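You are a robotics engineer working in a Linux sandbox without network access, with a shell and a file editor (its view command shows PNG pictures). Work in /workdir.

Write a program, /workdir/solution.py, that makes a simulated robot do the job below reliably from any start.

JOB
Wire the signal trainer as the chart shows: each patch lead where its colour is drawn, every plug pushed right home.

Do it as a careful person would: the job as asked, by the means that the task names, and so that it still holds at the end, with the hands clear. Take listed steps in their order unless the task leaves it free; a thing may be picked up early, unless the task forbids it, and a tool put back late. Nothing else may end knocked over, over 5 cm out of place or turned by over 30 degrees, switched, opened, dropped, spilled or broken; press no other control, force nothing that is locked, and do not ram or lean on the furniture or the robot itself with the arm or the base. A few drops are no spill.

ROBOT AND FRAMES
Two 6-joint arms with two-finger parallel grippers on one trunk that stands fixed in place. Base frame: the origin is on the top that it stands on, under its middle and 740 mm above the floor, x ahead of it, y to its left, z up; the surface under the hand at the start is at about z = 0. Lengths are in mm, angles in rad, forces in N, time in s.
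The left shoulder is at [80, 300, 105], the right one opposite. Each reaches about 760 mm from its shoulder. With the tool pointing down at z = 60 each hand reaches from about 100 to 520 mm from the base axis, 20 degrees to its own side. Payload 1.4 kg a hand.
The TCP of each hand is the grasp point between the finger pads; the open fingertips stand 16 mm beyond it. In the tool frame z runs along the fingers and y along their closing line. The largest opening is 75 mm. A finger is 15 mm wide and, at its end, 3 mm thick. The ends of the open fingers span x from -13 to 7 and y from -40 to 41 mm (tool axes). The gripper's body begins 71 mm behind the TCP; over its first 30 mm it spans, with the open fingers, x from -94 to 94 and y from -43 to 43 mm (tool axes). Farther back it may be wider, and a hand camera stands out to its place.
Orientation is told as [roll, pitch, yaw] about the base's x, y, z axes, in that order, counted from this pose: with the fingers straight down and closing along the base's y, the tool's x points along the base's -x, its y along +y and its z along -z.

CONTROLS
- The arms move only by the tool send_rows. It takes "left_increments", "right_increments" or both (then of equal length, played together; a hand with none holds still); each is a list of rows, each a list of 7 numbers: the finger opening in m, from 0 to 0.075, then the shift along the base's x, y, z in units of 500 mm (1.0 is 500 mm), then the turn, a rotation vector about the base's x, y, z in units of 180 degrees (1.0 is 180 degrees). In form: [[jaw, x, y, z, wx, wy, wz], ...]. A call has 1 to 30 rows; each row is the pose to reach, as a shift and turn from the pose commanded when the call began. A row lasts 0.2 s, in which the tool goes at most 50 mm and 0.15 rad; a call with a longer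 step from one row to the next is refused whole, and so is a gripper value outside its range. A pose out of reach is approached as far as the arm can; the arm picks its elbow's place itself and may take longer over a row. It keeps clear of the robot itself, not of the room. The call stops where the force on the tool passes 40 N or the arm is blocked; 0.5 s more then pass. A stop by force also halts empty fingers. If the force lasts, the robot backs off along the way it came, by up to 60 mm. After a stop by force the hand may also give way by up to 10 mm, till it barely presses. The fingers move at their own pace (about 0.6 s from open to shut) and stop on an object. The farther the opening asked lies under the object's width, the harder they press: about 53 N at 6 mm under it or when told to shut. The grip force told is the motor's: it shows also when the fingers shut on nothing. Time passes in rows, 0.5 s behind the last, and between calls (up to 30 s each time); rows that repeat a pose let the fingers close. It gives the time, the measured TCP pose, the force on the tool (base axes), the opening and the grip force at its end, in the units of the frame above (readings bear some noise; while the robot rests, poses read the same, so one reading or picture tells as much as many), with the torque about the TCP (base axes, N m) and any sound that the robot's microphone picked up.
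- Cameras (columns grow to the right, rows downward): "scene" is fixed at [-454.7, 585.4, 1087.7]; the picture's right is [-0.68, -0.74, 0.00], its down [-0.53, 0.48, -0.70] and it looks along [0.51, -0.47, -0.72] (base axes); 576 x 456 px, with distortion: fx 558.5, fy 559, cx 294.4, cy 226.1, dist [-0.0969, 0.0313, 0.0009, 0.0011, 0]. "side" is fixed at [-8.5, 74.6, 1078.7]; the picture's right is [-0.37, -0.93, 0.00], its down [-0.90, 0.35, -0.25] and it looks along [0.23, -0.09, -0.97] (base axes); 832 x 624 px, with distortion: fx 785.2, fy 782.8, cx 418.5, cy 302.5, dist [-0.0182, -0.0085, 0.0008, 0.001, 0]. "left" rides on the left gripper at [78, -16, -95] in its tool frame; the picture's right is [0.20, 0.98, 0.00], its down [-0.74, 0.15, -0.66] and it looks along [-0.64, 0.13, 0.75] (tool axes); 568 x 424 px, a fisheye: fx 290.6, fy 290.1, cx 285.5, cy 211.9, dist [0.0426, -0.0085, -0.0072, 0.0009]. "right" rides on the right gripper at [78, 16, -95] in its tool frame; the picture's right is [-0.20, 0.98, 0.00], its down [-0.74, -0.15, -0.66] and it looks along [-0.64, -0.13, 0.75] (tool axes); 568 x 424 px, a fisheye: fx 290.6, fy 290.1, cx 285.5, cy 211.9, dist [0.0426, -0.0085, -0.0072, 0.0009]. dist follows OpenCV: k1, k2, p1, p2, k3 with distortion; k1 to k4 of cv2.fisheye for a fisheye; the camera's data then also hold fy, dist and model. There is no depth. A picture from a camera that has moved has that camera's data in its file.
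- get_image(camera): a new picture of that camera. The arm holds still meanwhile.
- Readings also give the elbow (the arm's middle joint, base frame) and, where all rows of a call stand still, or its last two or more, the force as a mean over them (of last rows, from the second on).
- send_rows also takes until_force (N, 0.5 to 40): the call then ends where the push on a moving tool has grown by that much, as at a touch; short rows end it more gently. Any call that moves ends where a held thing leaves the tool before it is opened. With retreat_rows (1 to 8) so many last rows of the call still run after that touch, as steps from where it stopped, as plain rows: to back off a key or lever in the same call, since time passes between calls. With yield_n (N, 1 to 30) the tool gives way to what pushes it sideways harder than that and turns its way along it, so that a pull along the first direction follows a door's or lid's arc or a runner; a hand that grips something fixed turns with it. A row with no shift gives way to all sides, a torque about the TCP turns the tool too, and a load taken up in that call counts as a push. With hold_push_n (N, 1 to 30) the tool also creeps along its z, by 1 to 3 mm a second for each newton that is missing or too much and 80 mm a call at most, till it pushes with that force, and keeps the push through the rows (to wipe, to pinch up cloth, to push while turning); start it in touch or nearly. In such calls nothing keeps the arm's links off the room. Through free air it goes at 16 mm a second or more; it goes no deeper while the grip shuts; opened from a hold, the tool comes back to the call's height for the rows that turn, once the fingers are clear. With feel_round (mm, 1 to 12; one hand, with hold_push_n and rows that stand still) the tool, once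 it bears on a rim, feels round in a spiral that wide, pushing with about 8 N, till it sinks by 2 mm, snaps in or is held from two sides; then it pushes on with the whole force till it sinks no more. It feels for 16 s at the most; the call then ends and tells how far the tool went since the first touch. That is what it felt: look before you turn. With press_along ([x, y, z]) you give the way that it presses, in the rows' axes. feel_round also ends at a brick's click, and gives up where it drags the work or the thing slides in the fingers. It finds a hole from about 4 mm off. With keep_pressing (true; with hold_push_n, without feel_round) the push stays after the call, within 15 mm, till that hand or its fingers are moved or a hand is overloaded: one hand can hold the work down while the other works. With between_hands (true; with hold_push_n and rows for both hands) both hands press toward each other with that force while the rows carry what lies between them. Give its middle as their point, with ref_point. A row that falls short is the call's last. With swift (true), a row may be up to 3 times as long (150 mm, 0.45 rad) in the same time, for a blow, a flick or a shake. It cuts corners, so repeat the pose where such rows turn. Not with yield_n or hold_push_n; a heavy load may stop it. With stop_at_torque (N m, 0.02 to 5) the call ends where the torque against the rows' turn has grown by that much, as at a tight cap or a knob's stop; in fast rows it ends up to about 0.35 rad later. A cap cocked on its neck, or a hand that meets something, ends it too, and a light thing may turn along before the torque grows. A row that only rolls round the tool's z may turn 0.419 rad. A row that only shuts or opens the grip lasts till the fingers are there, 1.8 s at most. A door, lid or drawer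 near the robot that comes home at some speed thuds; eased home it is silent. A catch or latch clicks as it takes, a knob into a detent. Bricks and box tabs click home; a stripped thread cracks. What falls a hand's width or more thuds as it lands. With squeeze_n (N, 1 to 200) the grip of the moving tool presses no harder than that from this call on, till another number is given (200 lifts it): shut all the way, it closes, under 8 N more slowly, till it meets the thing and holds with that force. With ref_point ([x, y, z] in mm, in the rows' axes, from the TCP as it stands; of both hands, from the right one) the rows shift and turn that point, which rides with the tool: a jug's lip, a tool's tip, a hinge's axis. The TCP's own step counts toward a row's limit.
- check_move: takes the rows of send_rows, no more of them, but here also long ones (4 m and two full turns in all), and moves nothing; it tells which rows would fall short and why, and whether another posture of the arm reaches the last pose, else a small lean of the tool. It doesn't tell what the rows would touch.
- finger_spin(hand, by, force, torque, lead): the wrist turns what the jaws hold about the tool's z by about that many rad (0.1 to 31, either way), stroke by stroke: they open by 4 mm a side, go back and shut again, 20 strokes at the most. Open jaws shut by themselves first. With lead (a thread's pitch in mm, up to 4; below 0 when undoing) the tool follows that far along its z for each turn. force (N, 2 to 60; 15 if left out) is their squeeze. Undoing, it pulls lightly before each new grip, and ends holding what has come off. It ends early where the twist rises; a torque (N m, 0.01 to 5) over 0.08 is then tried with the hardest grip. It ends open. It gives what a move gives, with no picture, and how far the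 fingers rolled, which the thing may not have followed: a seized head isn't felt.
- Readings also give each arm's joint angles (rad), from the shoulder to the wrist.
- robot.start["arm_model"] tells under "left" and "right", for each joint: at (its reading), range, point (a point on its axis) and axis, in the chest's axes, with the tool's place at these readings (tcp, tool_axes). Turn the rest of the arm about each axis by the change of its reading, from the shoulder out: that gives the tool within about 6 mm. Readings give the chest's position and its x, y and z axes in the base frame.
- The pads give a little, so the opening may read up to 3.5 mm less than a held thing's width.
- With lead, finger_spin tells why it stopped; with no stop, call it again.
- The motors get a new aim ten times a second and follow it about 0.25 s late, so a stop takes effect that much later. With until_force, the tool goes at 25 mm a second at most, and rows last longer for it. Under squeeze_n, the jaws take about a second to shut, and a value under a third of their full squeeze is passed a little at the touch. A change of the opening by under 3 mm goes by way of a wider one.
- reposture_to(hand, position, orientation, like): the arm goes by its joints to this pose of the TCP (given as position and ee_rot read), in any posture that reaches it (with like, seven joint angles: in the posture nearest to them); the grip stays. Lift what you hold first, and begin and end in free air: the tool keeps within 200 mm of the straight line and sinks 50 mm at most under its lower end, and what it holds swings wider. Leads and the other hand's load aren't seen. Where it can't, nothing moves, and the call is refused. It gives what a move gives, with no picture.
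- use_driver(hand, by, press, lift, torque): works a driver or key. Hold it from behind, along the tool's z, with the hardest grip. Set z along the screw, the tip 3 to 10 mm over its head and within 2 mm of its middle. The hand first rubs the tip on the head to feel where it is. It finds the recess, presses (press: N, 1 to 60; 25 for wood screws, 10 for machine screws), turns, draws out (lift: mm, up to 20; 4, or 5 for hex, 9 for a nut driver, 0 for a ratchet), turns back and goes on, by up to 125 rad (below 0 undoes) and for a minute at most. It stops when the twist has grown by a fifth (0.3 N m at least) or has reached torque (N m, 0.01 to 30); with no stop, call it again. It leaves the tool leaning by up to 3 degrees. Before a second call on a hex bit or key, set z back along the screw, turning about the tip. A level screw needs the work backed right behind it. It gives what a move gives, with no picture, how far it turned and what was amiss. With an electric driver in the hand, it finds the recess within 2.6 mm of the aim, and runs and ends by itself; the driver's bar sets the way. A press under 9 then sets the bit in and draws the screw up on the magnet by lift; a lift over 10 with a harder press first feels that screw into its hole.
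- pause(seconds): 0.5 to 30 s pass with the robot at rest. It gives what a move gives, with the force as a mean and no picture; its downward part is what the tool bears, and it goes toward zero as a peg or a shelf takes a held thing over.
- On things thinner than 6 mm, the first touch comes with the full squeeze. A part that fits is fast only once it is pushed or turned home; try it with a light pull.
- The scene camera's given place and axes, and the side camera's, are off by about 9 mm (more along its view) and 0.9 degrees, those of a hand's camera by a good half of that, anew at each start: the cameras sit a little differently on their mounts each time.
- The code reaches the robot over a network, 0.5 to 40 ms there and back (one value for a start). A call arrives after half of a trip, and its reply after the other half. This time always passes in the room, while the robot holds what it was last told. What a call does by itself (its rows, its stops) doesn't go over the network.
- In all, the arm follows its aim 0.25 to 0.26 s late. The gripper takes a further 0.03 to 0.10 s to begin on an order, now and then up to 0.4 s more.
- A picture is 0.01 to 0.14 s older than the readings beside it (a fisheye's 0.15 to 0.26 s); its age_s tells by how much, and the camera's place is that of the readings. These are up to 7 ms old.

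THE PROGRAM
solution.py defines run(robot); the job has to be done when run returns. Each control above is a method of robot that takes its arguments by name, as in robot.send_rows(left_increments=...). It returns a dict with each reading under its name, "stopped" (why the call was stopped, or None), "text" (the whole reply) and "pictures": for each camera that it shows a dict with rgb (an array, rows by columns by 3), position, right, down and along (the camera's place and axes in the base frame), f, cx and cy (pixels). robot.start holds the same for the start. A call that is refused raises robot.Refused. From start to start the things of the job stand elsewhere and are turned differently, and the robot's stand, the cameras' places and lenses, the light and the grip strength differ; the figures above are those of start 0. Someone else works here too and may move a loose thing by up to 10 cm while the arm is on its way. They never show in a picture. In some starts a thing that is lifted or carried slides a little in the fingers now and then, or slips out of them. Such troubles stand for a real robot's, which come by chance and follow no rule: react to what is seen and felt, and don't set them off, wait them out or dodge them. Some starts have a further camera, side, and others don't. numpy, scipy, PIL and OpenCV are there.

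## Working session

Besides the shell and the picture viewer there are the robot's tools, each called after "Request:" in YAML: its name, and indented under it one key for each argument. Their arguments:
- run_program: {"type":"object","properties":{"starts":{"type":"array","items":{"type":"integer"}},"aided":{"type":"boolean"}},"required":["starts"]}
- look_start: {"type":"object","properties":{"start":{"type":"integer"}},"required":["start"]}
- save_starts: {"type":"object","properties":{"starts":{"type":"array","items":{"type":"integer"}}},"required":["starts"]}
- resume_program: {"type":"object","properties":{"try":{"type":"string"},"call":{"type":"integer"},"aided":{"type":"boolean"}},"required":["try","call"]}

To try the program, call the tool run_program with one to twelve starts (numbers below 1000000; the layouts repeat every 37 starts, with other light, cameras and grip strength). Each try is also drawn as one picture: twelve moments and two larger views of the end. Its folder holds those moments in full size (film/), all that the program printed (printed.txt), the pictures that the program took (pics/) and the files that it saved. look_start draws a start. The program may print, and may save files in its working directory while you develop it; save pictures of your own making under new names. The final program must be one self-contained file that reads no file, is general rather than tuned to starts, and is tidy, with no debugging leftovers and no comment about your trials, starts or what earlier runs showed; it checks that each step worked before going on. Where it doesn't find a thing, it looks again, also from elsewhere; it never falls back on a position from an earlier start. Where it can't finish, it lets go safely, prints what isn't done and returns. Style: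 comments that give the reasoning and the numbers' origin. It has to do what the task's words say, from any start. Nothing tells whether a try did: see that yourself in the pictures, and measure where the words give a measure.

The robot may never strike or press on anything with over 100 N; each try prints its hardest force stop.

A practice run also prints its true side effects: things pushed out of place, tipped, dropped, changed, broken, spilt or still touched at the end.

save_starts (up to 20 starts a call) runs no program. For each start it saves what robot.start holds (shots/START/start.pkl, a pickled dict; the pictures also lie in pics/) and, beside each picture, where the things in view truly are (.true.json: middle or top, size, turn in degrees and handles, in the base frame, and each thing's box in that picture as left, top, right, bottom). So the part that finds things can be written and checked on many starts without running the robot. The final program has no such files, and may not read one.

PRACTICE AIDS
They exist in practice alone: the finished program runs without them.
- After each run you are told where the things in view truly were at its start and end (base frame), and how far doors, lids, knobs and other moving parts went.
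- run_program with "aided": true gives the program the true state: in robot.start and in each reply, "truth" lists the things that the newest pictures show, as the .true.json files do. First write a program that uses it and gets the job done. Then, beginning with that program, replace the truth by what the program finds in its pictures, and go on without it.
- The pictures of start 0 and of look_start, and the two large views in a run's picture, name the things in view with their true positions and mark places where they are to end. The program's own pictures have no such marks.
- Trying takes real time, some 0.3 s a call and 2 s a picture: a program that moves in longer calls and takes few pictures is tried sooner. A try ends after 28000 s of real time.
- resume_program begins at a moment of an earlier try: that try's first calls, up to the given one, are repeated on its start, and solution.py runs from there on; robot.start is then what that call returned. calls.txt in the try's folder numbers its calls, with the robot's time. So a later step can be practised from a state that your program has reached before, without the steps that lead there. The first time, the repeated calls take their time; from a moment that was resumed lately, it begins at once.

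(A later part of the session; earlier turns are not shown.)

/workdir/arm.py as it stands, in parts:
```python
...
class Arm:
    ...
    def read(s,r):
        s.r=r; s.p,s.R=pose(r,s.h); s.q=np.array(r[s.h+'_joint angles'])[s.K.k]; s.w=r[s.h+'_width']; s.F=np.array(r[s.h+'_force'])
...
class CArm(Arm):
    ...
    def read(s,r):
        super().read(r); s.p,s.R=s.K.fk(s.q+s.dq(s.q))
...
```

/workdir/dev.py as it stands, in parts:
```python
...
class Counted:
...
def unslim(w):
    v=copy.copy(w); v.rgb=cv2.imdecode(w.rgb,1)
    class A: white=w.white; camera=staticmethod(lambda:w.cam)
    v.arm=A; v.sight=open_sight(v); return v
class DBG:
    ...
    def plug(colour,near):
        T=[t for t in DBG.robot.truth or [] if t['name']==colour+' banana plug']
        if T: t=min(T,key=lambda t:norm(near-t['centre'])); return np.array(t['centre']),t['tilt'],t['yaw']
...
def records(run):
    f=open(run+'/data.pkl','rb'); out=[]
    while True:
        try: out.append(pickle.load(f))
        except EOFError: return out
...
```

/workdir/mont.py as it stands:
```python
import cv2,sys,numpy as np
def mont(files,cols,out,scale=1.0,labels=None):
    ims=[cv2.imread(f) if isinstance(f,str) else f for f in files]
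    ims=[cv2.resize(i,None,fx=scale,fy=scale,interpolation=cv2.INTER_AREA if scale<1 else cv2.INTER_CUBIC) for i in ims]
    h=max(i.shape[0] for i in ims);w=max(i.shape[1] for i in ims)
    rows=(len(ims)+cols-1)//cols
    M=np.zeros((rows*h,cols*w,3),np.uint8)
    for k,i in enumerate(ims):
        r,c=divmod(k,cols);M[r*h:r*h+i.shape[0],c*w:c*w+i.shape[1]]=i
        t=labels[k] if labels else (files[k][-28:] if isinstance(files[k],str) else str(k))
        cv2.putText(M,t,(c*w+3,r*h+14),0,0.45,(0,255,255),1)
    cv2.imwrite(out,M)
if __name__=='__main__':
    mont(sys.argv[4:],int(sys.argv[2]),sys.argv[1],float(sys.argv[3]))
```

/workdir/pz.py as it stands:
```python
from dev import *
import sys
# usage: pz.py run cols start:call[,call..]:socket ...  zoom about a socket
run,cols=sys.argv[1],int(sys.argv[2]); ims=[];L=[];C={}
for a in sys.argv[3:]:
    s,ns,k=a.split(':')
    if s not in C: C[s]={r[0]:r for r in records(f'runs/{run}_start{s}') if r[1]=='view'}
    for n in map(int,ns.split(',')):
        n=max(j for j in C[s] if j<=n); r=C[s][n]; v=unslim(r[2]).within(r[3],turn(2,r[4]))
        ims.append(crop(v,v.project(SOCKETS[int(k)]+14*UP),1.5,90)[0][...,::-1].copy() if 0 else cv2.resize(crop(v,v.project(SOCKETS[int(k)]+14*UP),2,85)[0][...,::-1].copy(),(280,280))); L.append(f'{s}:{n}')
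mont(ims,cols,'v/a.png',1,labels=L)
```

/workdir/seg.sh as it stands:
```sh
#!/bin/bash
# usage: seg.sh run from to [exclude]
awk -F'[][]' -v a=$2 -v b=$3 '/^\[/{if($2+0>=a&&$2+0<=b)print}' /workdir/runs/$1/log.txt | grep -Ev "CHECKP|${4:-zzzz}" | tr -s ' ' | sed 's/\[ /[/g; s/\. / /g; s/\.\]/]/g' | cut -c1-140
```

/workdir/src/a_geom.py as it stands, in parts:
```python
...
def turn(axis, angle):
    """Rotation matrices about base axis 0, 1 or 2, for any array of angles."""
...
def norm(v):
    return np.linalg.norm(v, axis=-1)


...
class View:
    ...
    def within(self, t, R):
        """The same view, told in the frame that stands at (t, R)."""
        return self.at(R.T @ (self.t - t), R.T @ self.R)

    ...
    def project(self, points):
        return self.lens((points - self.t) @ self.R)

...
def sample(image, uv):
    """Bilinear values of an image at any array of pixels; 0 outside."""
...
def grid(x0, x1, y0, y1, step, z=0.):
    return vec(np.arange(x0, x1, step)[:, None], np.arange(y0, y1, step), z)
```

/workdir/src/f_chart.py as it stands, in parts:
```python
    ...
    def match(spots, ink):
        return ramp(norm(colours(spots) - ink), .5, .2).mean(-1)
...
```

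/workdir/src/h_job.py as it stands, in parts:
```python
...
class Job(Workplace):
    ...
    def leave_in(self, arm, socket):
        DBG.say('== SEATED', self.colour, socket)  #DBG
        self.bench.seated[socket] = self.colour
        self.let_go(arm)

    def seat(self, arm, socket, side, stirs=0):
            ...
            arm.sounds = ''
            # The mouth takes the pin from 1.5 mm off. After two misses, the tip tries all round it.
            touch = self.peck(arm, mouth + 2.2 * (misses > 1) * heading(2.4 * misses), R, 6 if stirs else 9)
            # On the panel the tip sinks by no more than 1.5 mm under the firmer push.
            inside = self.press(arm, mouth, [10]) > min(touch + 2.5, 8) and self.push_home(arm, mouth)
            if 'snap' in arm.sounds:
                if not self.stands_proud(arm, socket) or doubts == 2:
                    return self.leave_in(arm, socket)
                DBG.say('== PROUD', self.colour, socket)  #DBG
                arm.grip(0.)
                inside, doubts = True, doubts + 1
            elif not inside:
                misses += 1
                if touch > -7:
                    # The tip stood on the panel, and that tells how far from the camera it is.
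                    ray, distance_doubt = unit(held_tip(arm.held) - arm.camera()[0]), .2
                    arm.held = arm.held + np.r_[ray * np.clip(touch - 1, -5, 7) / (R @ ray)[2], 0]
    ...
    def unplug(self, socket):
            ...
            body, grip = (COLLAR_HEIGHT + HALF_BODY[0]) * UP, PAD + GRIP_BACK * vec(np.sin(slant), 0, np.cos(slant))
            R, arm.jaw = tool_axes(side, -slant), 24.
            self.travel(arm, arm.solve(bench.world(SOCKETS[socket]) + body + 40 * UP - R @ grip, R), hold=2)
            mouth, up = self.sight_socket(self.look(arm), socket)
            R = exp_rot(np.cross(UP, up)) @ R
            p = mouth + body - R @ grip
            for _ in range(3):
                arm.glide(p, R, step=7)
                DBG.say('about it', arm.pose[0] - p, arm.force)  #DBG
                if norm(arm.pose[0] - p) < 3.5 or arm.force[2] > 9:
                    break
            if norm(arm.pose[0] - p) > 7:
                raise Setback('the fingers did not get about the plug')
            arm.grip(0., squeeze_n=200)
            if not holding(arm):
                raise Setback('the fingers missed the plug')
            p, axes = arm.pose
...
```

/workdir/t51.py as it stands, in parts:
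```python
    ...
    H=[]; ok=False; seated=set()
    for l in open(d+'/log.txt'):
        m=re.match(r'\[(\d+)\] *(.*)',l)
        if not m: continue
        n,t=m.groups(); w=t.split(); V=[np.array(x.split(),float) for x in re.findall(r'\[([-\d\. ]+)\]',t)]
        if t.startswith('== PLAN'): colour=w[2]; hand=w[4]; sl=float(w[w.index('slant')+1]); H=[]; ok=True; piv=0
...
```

```bash
cd /workdir && cat > t54.py <<'E'
from dev import *
import sys,re
# for each snap: force at the snap, immediate rise measure, later true height
rows=[]
for d in sorted(glob.glob('runs/03[678]_start*')+glob.glob('runs/04[1-9]_start*')):
    if not os.path.exists(d+'/log.txt') or not os.path.exists(d+'/data.pkl'): continue
    V=[(r[0],r[2].truth,r[3],r[4]) for r in records(d) if r[1]=='view']
    ev=[];last=None;P=[];rise=None
    for l in open(d+'/log.txt'):
        m=re.match(r'\[(\d+)\] *(.*)',l)
        if not m: continue
        n,t=int(m.group(1)),m.group(2); A=[np.array(x.split(),float) for x in re.findall(r'\[([-\d\. ]+)\]',t)]
        if t.startswith('peck'): P=[];rise=None
        elif t.startswith('press'): P.append((int(t.split()[1]),-A[0][2],A[1][2],'snap' in t))
        elif t.startswith('rises') and rise is None: rise=t[6:]
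        elif t.startswith('== SEATED') or t.startswith('== PROUD'): ev.append((n,t.split()[2],int(t.split()[3]),P,rise,'PROUD' in t))
        elif t.startswith('pull') or t.startswith('about it'): 
            if ev and len(ev[-1])==6 and ev[-1][5]: ev[-1]+=(n,)
    for k,e in enumerate(ev):
        n,col,s,P,rise,proud=e[:6]
        nxt=[int(x) for x in re.findall(r'\[(\d+)\] == (?:RESEAT %d\b|REHANG %s)'%(s,col),open(d+'/log.txt').read()) if int(x)>n]
        end=n if proud else min(nxt+[99999])
        Z=[]
        for c,T,t0,yaw in V:
            if n-1<=c<=end:
                for t in T or []:
                    if t['name']==col+' banana plug' and norm(((np.array(t['centre'])-t0)@turn(2,yaw))[:2]-SOCKETS[s,:2])<12 and 57<t['centre'][2]<70: Z.append(t['centre'][2])
        i=[j for j,p in enumerate(P) if p[3]]
        if Z and i: rows.append((d[5:].replace('_start',':'),n,col,s,Z[0],max(Z),len(P),P[i[0]],P[-1],rise,P[max(i[0]-1,0)]))
pickle.dump(rows,open('snaps.pkl','wb'))
for z in (60,61,62,63):
    R=[r for r in rows if min(r[5],63)==z]
    print(z,len(R),'snap cmd',collections.Counter(r[7][0] for r in R if r[6]<=6),'regrip',sum(r[6]>6 for r in R))
    if z>60:
        for r in R: print('  ',r[:7],r[7][:3],r[10][:3],r[9])
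E
python3 t54.py
```

```text
60 196 snap cmd Counter({12: 84, 14: 47, 16: 27, 18: 8, 10: 5, 20: 4}) regrip 21
61 5 snap cmd Counter({16: 3, 12: 1}) regrip 1
   ('037:1', 674, 'green', 2, 60.0, 61.0, 5) (16, np.float64(19.7), np.float64(16.5)) (14, np.float64(17.7), np.float64(16.0)) 2:0.8/45
   ('041:0', 1170, 'red', 10, 61.0, 61.0, 5) (16, np.float64(20.0), np.float64(20.9)) (14, np.float64(18.2), np.float64(16.0)) 10:-0.8/45
   ('041:20', 493, 'blue', 9, 60.0, 61.0, 3) (12, np.float64(18.7), np.float64(12.7)) (10, np.float64(13.3), np.float64(10.6)) 9:-0.5/94
   ('041:20', 899, 'white', 12, 61.0, 61.0, 5) (16, np.float64(18.8), np.float64(22.0)) (14, np.float64(17.0), np.float64(20.1)) 12:0.0/94
   ('041:20', 1055, 'yellow', 3, 61.0, 61.0, 11) (18, np.float64(18.2), np.float64(21.8)) (16, np.float64(16.6), np.float64(19.3)) 3:1.2/42
62 12 snap cmd Counter({14: 4, 16: 2, 18: 1, 20: 1}) regrip 4
   ('037:0', 279, 'yellow', 3, 62.0, 62.0, 4) (14, np.float64(16.4), np.float64(17.3)) (12, np.float64(15.6), np.float64(14.6)) 3:2.0/58
   ('037:0', 301, 'yellow', 3, 62.0, 62.0, 6) (18, np.float64(17.5), np.float64(19.3)) (16, np.float64(16.9), np.float64(14.8)) 3:1.5/58
   ('037:0', 342, 'yellow', 3, 61.0, 62.0, 4) (14, np.float64(17.0), np.float64(16.2)) (12, np.float64(15.8), np.float64(14.1)) 3:0.2/51
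   ('037:11', 248, 'yellow', 3, 62.0, 62.0, 11) (18, np.float64(18.7), np.float64(21.2)) (16, np.float64(18.5), np.float64(20.7)) 3:1.2/22
   ('037:24', 122, 'green', 2, 62.0, 62.0, 5) (16, np.float64(18.6), np.float64(19.8)) (14, np.float64(17.4), np.float64(20.1)) 2:2.2/70
   ('037:24', 161, 'green', 2, 62.0, 62.0, 9) (14, np.float64(18.3), np.float64(20.5)) (12, np.float64(17.6), np.float64(18.0)) 2:2.8/64
   ('038:11', 327, 'red', 0, 62.0, 62.0, 8) (12, np.float64(15.9), np.float64(14.8)) (20, np.float64(16.3), np.float64(22.8)) 0:1.8/45
   ('041:14', 979, 'blue', 9, 62.0, 62.0, 5) (16, np.float64(17.0), np.float64(20.8)) (14, np.float64(15.7), np.float64(18.2)) 9:1.0/96
   ('041:15', 359, 'red', 0, 61.0, 62.0, 10) (16, np.float64(18.0), np.float64(16.9)) (14, np.float64(14.3), np.float64(16.5)) 0:0.5/27
   ('041:23', 656, 'blue', 9, 62.0, 62.0, 4) (14, np.float64(16.7), np.float64(15.5)) (12, np.float64(14.8), np.float64(12.3)) 9:3.2/36
   ('041:26', 392, 'blue', 9, 62.0, 62.0, 6) (20, np.float64(17.6), np.float64(23.2)) (18, np.float64(14.9), np.float64(20.9)) 9:1.5/96
   ('041:26', 814, 'red', 0, 62.0, 62.0, 4) (14, np.float64(16.1), np.float64(18.9)) (12, np.float64(14.3), np.float64(17.6)) 0:1.5/38
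63 8 snap cmd Counter({14: 3, 20: 2, 16: 1}) regrip 2
   ('037:0', 258, 'yellow', 3, 63.0, 63.0, 5) (16, np.float64(16.1), np.float64(18.0)) (14, np.float64(15.4), np.float64(12.9)) 3:2.8/62
   ('037:18', 573, 'red', 10, 62.0, 63.0, 6) (20, np.float64(22.3), np.float64(21.2)) (18, np.float64(19.5), np.float64(19.0)) 10:0.5/73
   ('038:11', 230, 'yellow', 3, 62.0, 63.0, 6) (20, np.float64(17.1), np.float64(22.8)) (18, np.float64(15.9), np.float64(20.9)) 3:-0.5/12
   ('041:0', 333, 'red', 10, 62.0, 63.0, 9) (14, np.float64(19.1), np.float64(15.7)) (12, np.float64(17.1), np.float64(14.1)) 10:1.2/40
   ('041:0', 1310, 'red', 10, 63.0, 63.0, 4) (14, np.float64(16.4), np.float64(17.8)) (12, np.float64(15.4), np.float64(13.8)) 10:4.0/15
   ('041:14', 557, 'blue', 9, 62.0, 63.0, 4) (14, np.float64(14.3), np.float64(2.9)) (12, np.float64(14.5), np.float64(17.3)) 9:1.0/90
   ('041:20', 338, 'yellow', 3, 62.0, 63.0, 11) (20, np.float64(22.1), np.float64(22.6)) (18, np.float64(20.6), np.float64(22.4)) 3:1.2/59
   ('041:26', 288, 'red', 0, 62.0, 63.0, 4) (14, np.float64(16.8), np.float64(17.9)) (12, np.float64(14.9), np.float64(16.1)) 0:1.5/21
```

```bash
cd /workdir && for a in "6 1105 1212" "12 770 878" "17 960 1070"; do set -- $a; ./seg.sh 041_start$1 $2 $3 | grep -E "held|peck|sight|STIR|taken|hover|no print" | awk '/held/{h=$0} /sight/{s=$0} /peck/{sub(/held .*->/,"",h); print h, substr(s,index(s,"mouth")), "|", $4,$5,$6,$7} /taken|hover|STIR|no print/{print}' | cut -c1-170; echo; done
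```

```text
[1116] hover [0.8 -1 0.7] side -175.21 wound, spare [10.6 190.9]
[1117]  [2 0.3 22.7] 20 sc -25 far -5@-5 w 10.7 truth [-2.5 -0.2 22.3] 21 mouth-kin [-0.8 -0.3 0.7] | [-1.2 -0.5 -4.9] [-3.5
[1126]  [4.2 0.7 17.8] 20 sc 3 far 9@22 w 10.7 truth [-1.6 -0.6 22.3] 18 mouth-kin [0.1 -0.4 0.8] | [-1.1 -0.8 -0.8] [-5.4
[1134]  [4 0.7 18.1] 20 sc -2 far 6@22 w 10.7 truth [-2.5 -1.3 22.5] 20 mouth-kin [-0.7 0.8 1.2] | [-0.7 0.5 -1.5] [-4.1
[1140] == STIR 20
[1146]  [4.3 0.8 17.5] 20 sc -10 far 1@0 w 10.7 truth [-1.5 -0.1 21.9] 20 mouth-kin [0.2 -0.3 0.9] | [-0.8 -0.2 -0.7] [-7.1
[1156]  [4.1 0.7 17.9] 20 sc 1 far 3@103 w 10.7 truth [-2.6 -0.2 21.5] 20 mouth-kin [-0.5 -0.3 0.6] | [-1.7 -1.8 -0.6] [-4
[1167]  [3.9 0.7 18.4] 20 sc -10 far -2@11 w 10.7 truth [-2 0 22.6] 20 mouth-kin [0.3 -0.7 1.1] | [-0 -1 -1.3] [-5.2
[1174] == STIR 30
[1180]  [4.1 0.7 18 ] 20 sc -0 far 10@100 w 10.7 truth [-2.5 -1.2 21.8] 21 mouth-kin [-1.1 0.6 0.8] | [-0.5 -1.2 -1.3] [-4.1
[1188]  [4.2 0.7 17.6] 20 sc -6 far 2@2 w 10.7 truth [-2.5 0.1 21.7] 22 mouth-kin [-0.3 -0.7 0.7] | [0.3 -0.3 -0.6] [-5.6
[1197]  [4 0.7 18.1] 20 sc -3 far 2@107 w 10.7 truth [-1.6 -2 22.5] 19 mouth-kin [-0.4 1.1 0.9] | [-2.7 -2.3 -1.3] [-6.4
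[1207] == STIR 40

[776] hover [-0.1 0.5 -1.2] side 92.47 wound, spare [66.6 275 ]
[777]  [-1.8 0.5 20.2] 32 sc -3 far -7@-64 w 10.9 truth [-3.3 -1.5 21.4] 29 mouth-kin [1.2 -0.1 -0.3] | [-3.8 -1.5 -1.7] [-6.1
[788]  [-1.2 0.6 19 ] 32 sc -6 far 0@80 w 10.9 truth [-1.7 -1.9 21.1] 30 mouth-kin [1 -2.1 -0.1] | [0.2 -1 -1.4] [-3.6
[799]  [-0.8 0.7 18.2] 32 sc -3 far -2@-62 w 10.9 truth [-3.6 -1.9 21.2] 35 mouth-kin [1 0.1 -0.1] | [-0.8 -0.7 -1.1] [-5.8
[807] == STIR 20
[813]  [-0.7 0.7 18 ] 32 sc -0 far 8@18 w 10.9 truth [-1.6 -2.1 20 ] 28 mouth-kin [0.9 -2.1 -0.5] | [-1.8 -2.4 -0.7] [-5.6
[823]  [-1 0.7 18.5] 32 sc 3 far 8@38 w 10.9 truth [-1.5 -2 20.2] 31 mouth-kin [1.6 -1.9 -0.2] | [-1.3 -0.8 -1 ]
[834]  [-1 0.6 18.6] 32 sc -1 far 6@19 w 10.9 truth [-1.6 -1.5 20 ] 30 mouth-kin [3 -1.4 0.9] | [-1.7 0.8 -2.1] [-6.3
[843] == STIR 30
[849]  [-0.4 0.7 16.3] 33 sc 10 far 11@19 w 10.9 truth [-1.8 -1.2 20.8] 29 mouth-kin [0.8 -1.8 0.1] | [-0.3 -1.8 0.1] [-5.3
[856]  [-1.5 0.4 18.4] 34 sc 5 far 4@19 w 10.9 truth [-1.7 -1.6 20.9] 32 mouth-kin [0.3 -1.9 -0.2] | [-0.7 0.8 -1 ]
[864]  [-1.5 0.4 18.4] 34 sc -3 far 6@19 w 10.9 truth [-2.9 -1.7 21.6] 30 mouth-kin [1 -0.1 -0.1] | [0.5 -0.1 -0.8] [-6.8
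[873] == STIR 40

[973] hover [-1 5.3 -5.4] side 159.26 wound, spare [31.4 168.9]
[974]  [9.1 0.5 12.3] 21 sc 16 far 22@89 w 10.8 truth [6.9 -2.1 13.6] 19 mouth-kin [1.4 2 -1.4] | [1.2 -0.7 -1.2] [-8.5
[985]  [10.5 0.6 11.9] 20 sc 11 far 28@97 w 10.8 truth [8.1 -0.4 13.4] 19 mouth-kin [1.5 0.6 -0.4] | [0.4 -0.6 -1.7] [-8.9
[993] no print
[993]  [13.1 1 12.1] 20 sc 16 far 20@21 w 10.8 truth [7.5 0.4 13.9] 19 mouth-kin [1.5 0.6 -0.4] | [-0.5 0.4 -2.8] [-4.4
[1001] == STIR 20
[1007] no print
[1007]  [13.9 1.1 9.9] 21 sc 15 far 14@23 w 10.8 truth [7.5 -1.5 12.9] 19 mouth-kin [1.5 0.6 -0.4] | [-0.3 0.2 -1.6] [-8
[1017] no print
[1017]  [14.4 0.9 9.9] 23 sc 19 far 14@84 w 10.8 truth [8 0.5 13.5] 19 mouth-kin [1.5 0.6 -0.4] | [1.4 -0.1 -1.3] [-3.4
[1028] no print
[1028]  [14.2 0.6 8.5] 21 sc 10 far 13@81 w 10.8 truth [8.1 -1.7 13.1] 19 mouth-kin [1.5 0.6 -0.4] | [-1.1 -0.3 -0.7] [-9.3
[1034] == STIR 30
[1040] no print
[1040]  [15.2 1 8.7] 22 sc 15 far 32@102 w 10.8 truth [8.3 0.8 13.5] 22 mouth-kin [1.5 0.6 -0.4] | [-0.8 -0 -0.8] [-8.2
[1048] no print
[1048]  [12.5 0.5 7.9] 22 sc 7 far 19@85 w 10.8 truth [7.4 1.2 13.5] 23 mouth-kin [1.5 0.6 -0.4] | [-0.4 -0.1 0.6] [-7.6
[1056] no print
[1056]  [11.5 0.3 10 ] 22 sc 2 far 19@89 w 10.8 truth [7.8 -1.2 14 ] 19 mouth-kin [1.5 0.6 -0.4] | [-0.3 0.2 -0.9] [-5.6
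[1065] == STIR 40
```

```bash
cd /workdir && cat > ph.py <<'E'
from dev import *
import sys
# usage: ph.py run cols start:from:to[:step] ... the held crops
ims=[];L=[]
for a in sys.argv[3:]:
    s,lo,hi,*st=a.split(':')
    F=sorted((int(f.split('_')[-1][:-4]),f) for f in glob.glob(f'runs/{sys.argv[1]}_start{s}/held_*.png')+glob.glob(f'runs/{sys.argv[1]}_start{s}/home_*.png'))
    for n,f in [x for x in F if int(lo)<=x[0]<=int(hi)][::int(st[0]) if st else 1]: ims.append(cv2.imread(f)); L.append(f'{s}:{n}')
mont(ims,int(sys.argv[2]),'v/a.png',1,labels=L)
E
python3 ph.py 041 5 6:1105:1212:2 12:770:878:2 17:960:1070:2
```

```text
(no output)
```

View /workdir/v/a.png

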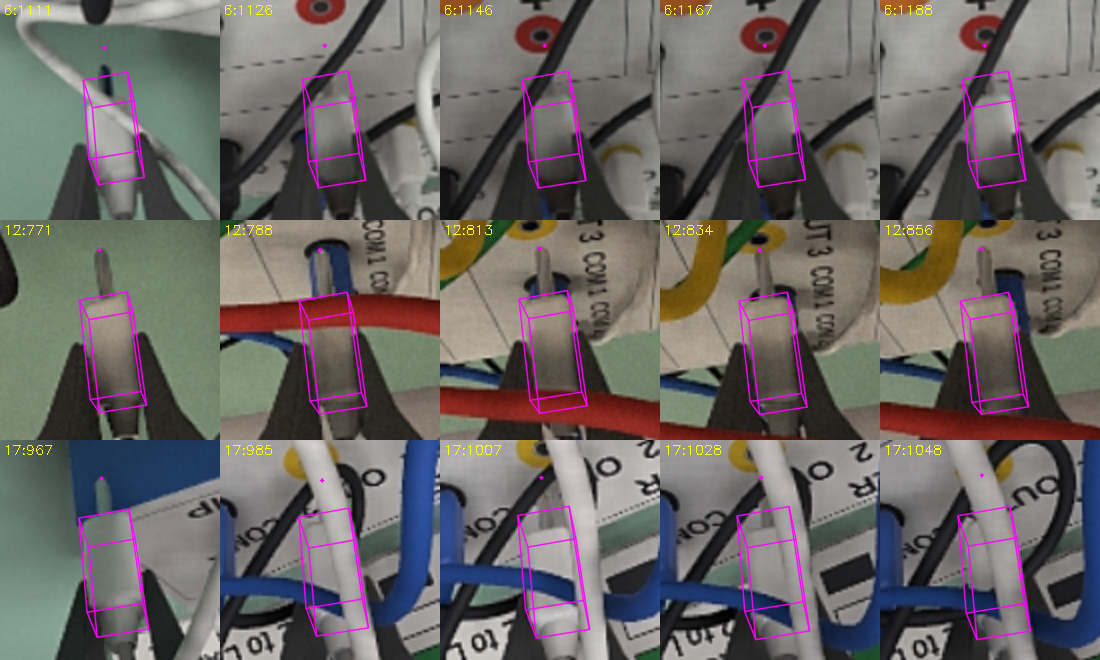

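```bash
cd /workdir && grep -l feel_round -r --include=*.py . | head; grep -il "feel\|spiral" runs/*/printed.txt runs/*/log.txt 2>/dev/null | head; grep -l hold_push -r --include=*.py . | head; grep -h -i "feel\|felt\|spiral" runs/0[0-3]*/printed.txt runs/0[0-3]*/log.txt 2>/dev/null | cut -c1-400 | head -20
```

```text
./runs/023_start0/solution.py
runs/023_start0/log.txt
./runs/023_start0/solution.py
[136] feel 4.6 [  2.3   0.2 -18.5] [ 0.  -0.2  0.1] ['the left tool went since the first touch: [-0.1, 0.2, -6.2]', 'heard: snap', 'stopped in row 6 (left hand): it sank and bears again, or is held from two sides; the commanded pose is now the measured one']
[139] feel 16.7 [-7.7  0.9 -3.5] [ 4.6 -0.1 13.9] ['the left tool went since the first touch: [-0.4, -1.2, 0.0]']
[142] feel 16.7 [-6.2 -3.8 -3.3] [ 5.  -0.8 12.3] ['the left tool went since the first touch: [-0.5, -1.1, 0.1]']
[145] feel 16.7 [-11.8 -11.6  -3.2] [ 4.2 -1.3 13.4] ['the left tool went since the first touch: [-0.4, -1.1, 0.1]']
```

```bash
cd /workdir && python3 pz.py 041 5 5:525,537,575,603,640,694,728:10 0:333,1170,1310:10 6:440,470,500:10 23:507,545:10
```

```text
(no output)
```

View /workdir/v/a.png

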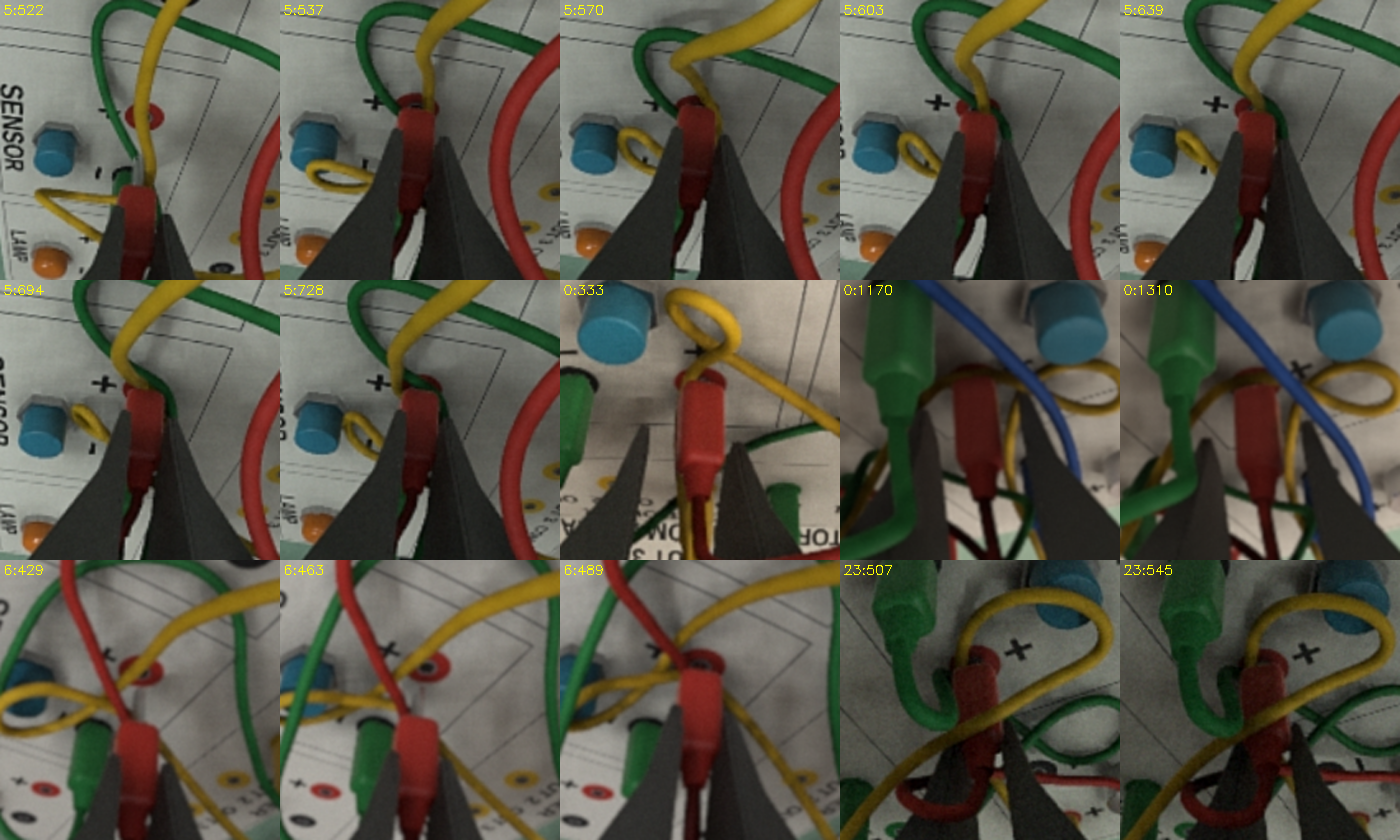

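```bash
cd /workdir && cat > t55.py <<'E'
import glob,re,collections,numpy as np,sys
# per family and socket: insertions, those with a pinch, stirs spent on pinches
C=collections.defaultdict(list)
for d in sorted(sum((glob.glob(f'runs/{r}_start*') for r in sys.argv[1:]),[])):
    fam='C' if int(d.split('start')[1])%37 in (0,1,2,5,6,10,16,18,21,22,23) else 'O'
    sock=None; n=collections.Counter(); seen=set(); st=0
    for l in open(d+'/log.txt'):
        t=l.split('] ',1)[-1].strip()
        if t.startswith('== PLAN'): sock=int(t.split()[3])
        elif t.startswith('== RESEAT'): sock=int(t.split()[2]); n[sock]+=1
        elif t.startswith('peck'): seen.add(sock); st=0
        elif t.startswith('STUCK'):
            st+=1
            if st==2: n[sock]+=1
        elif t.startswith('== PROUD'): n[sock]+=1
    for s in seen: C[fam,s].append(n[s])
for f in 'CO':
    for s in (11,2,8,3,0,10,9,6,7,13,12,5): print(f,s,len(C[f,s]),[x for x in C[f,s] if x])
E
python3 t55.py 036 037 038 041 | paste - - - -
```

```text
C 11 22 [2, 1]	C 2 22 [1, 1]	C 8 22 [1, 1]	C 3 19 [3]
C 0 15 [1, 1]	C 10 13 [1, 2, 2, 6, 2]	C 9 15 [1, 5, 3, 1, 1]	C 6 9 [1]
C 7 11 [1]	C 13 9 []	C 12 9 [1]	C 5 5 [3]
O 11 26 []	O 2 26 [2, 4, 1, 3]	O 8 26 []	O 3 25 [1, 5, 4, 2]
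O 0 21 [2, 1, 2]	O 10 22 [1, 3]	O 9 18 [1, 1]	O 6 18 [1]
O 7 18 [1]	O 13 15 [2, 5, 1]	O 12 15 [1]	O 5 13 [1, 3]
```

```bash
cd /workdir && cat > pe.py <<'E'
from dev import *
import sys
# usage: pe.py run cols start[:call] ...  plan views of the panel from examination pictures
ims=[];L=[]
for a in sys.argv[3:]:
    s=a.split(':')[0]; d=f'runs/{sys.argv[1]}_start{s}'
    R=[r for r in records(d) if r[1]=='view' and (':' not in a or r[0]<=int(a.split(':')[1])) and r[2].t[2]>230 and norm(((r[2].t-r[3])@turn(2,r[4]))[:2]-MIDDLE[:2])<190]
    r=R[-1]; v=unslim(r[2]).within(r[3],turn(2,r[4]))
    ims.append(sample(v.rgb,v.project(grid(-170,130,-210,210,1.,TOP+15)))[::-1,::-1,::-1].copy()); L.append(f'{s}:{r[0]}')
mont(ims,int(sys.argv[2]),'v/a.png',1,labels=L)
E
ls runs/041_start0/film | head -20; python3 - <<'E'
from dev import *
ims=[];L=[]
for s in (0,1,5,6,22,23,12,14,15,17,20,26):
    d=f'runs/041_start{s}'; F=sorted(glob.glob(d+'/film/*'))
    if s==0: print(F)
E
```

```text
00_0s.png
01_93s.png
02_161s.png
03_309s.png
04_584s.png
05_723s.png
06_750s.png
07_883s.png
08_1196s.png
09_1520s.png
10_1685s.png
11_1906s.png
['runs/041_start0/film/00_0s.png', 'runs/041_start0/film/01_93s.png', 'runs/041_start0/film/02_161s.png', 'runs/041_start0/film/03_309s.png', 'runs/041_start0/film/04_584s.png', 'runs/041_start0/film/05_723s.png', 'runs/041_start0/film/06_750s.png', 'runs/041_start0/film/07_883s.png', 'runs/041_start0/film/08_1196s.png', 'runs/041_start0/film/09_1520s.png', 'runs/041_start0/film/10_1685s.png', 'runs/041_start0/film/11_1906s.png']
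```

```bash
cd /workdir && ls && wc -l src/*.py && cat build.py && cat res.sh && cat solution.py
```

```text
__pycache__
arm.py
ba.py
build.py
crops.sh
dev.py
e50.py
e51.py
e52.py
e53.py
e54.py
e55.py
ed1.py
firsts.pkl
hm.py
homes.pkl
hovers.pkl
last.sh
lastpics.sh
lib.py
log.sh
mock.py
mont.py
old034
old036
old037
panel.py
pe.py
pf.py
ph.py
pics
po.py
pv.py
pz.py
res.sh
runs
seatfits.pkl
seats.pkl
seg.sh
shots
sm.py
snaps.pkl
solution.py
src
src_033
start0
t1.py
t10.py
t11.py
t12.py
t13.py
t14.py
t15.py
t16.py
t17.py
t18.py
t19.py
t2.py
t20.py
t21.py
t22.py
t23.py
t24.py
t25.py
t26.py
t27.py
t28.py
t29.py
t3.py
t30.py
t31.py
t32.py
t33.py
t34.py
t35.py
t36.py
t37.py
t38.py
t39.py
t4.py
t40.py
t41.py
t42.py
t43.py
t44.py
t45.py
t46.py
t47.py
t48.py
t49.py
t5.py
t50.py
t51.py
t52.py
t53.py
t54.py
t55.py
t6.py
t7.py
t8.py
t9.py
tr.py
v
vw.py
   226 src/a_geom.py
   182 src/b_arm.py
   162 src/c_panel.py
   215 src/d_plug.py
   381 src/e_bench.py
    85 src/f_chart.py
   309 src/g_setup.py
   817 src/h_job.py
  2377 total
import glob,sys
def source(): return ''.join(open(f).read() for f in sorted(glob.glob('/workdir/src/*.py')))
if __name__=='__main__': open('/workdir/solution.py','w').write(source())
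#!/bin/bash
# usage: res.sh run call [python lines]   (no args: whole run)
if [ -z "$1" ]; then printf "import sys\nsys.path.insert(0,'/workdir')\nfrom dev import *\n" > /workdir/solution.py; exit; fi
cat > /workdir/solution.py <<F
import sys
sys.path.insert(0,'/workdir')
from dev import *
def run(robot):
    W=DBG.load(robot,'/workdir/runs/$1/ck_$2.pkl')
    for a in W.arms: a.tether=None
    ${3:-W.connect_all()}
F
import sys
sys.path.insert(0,'/workdir')
from dev import *
```

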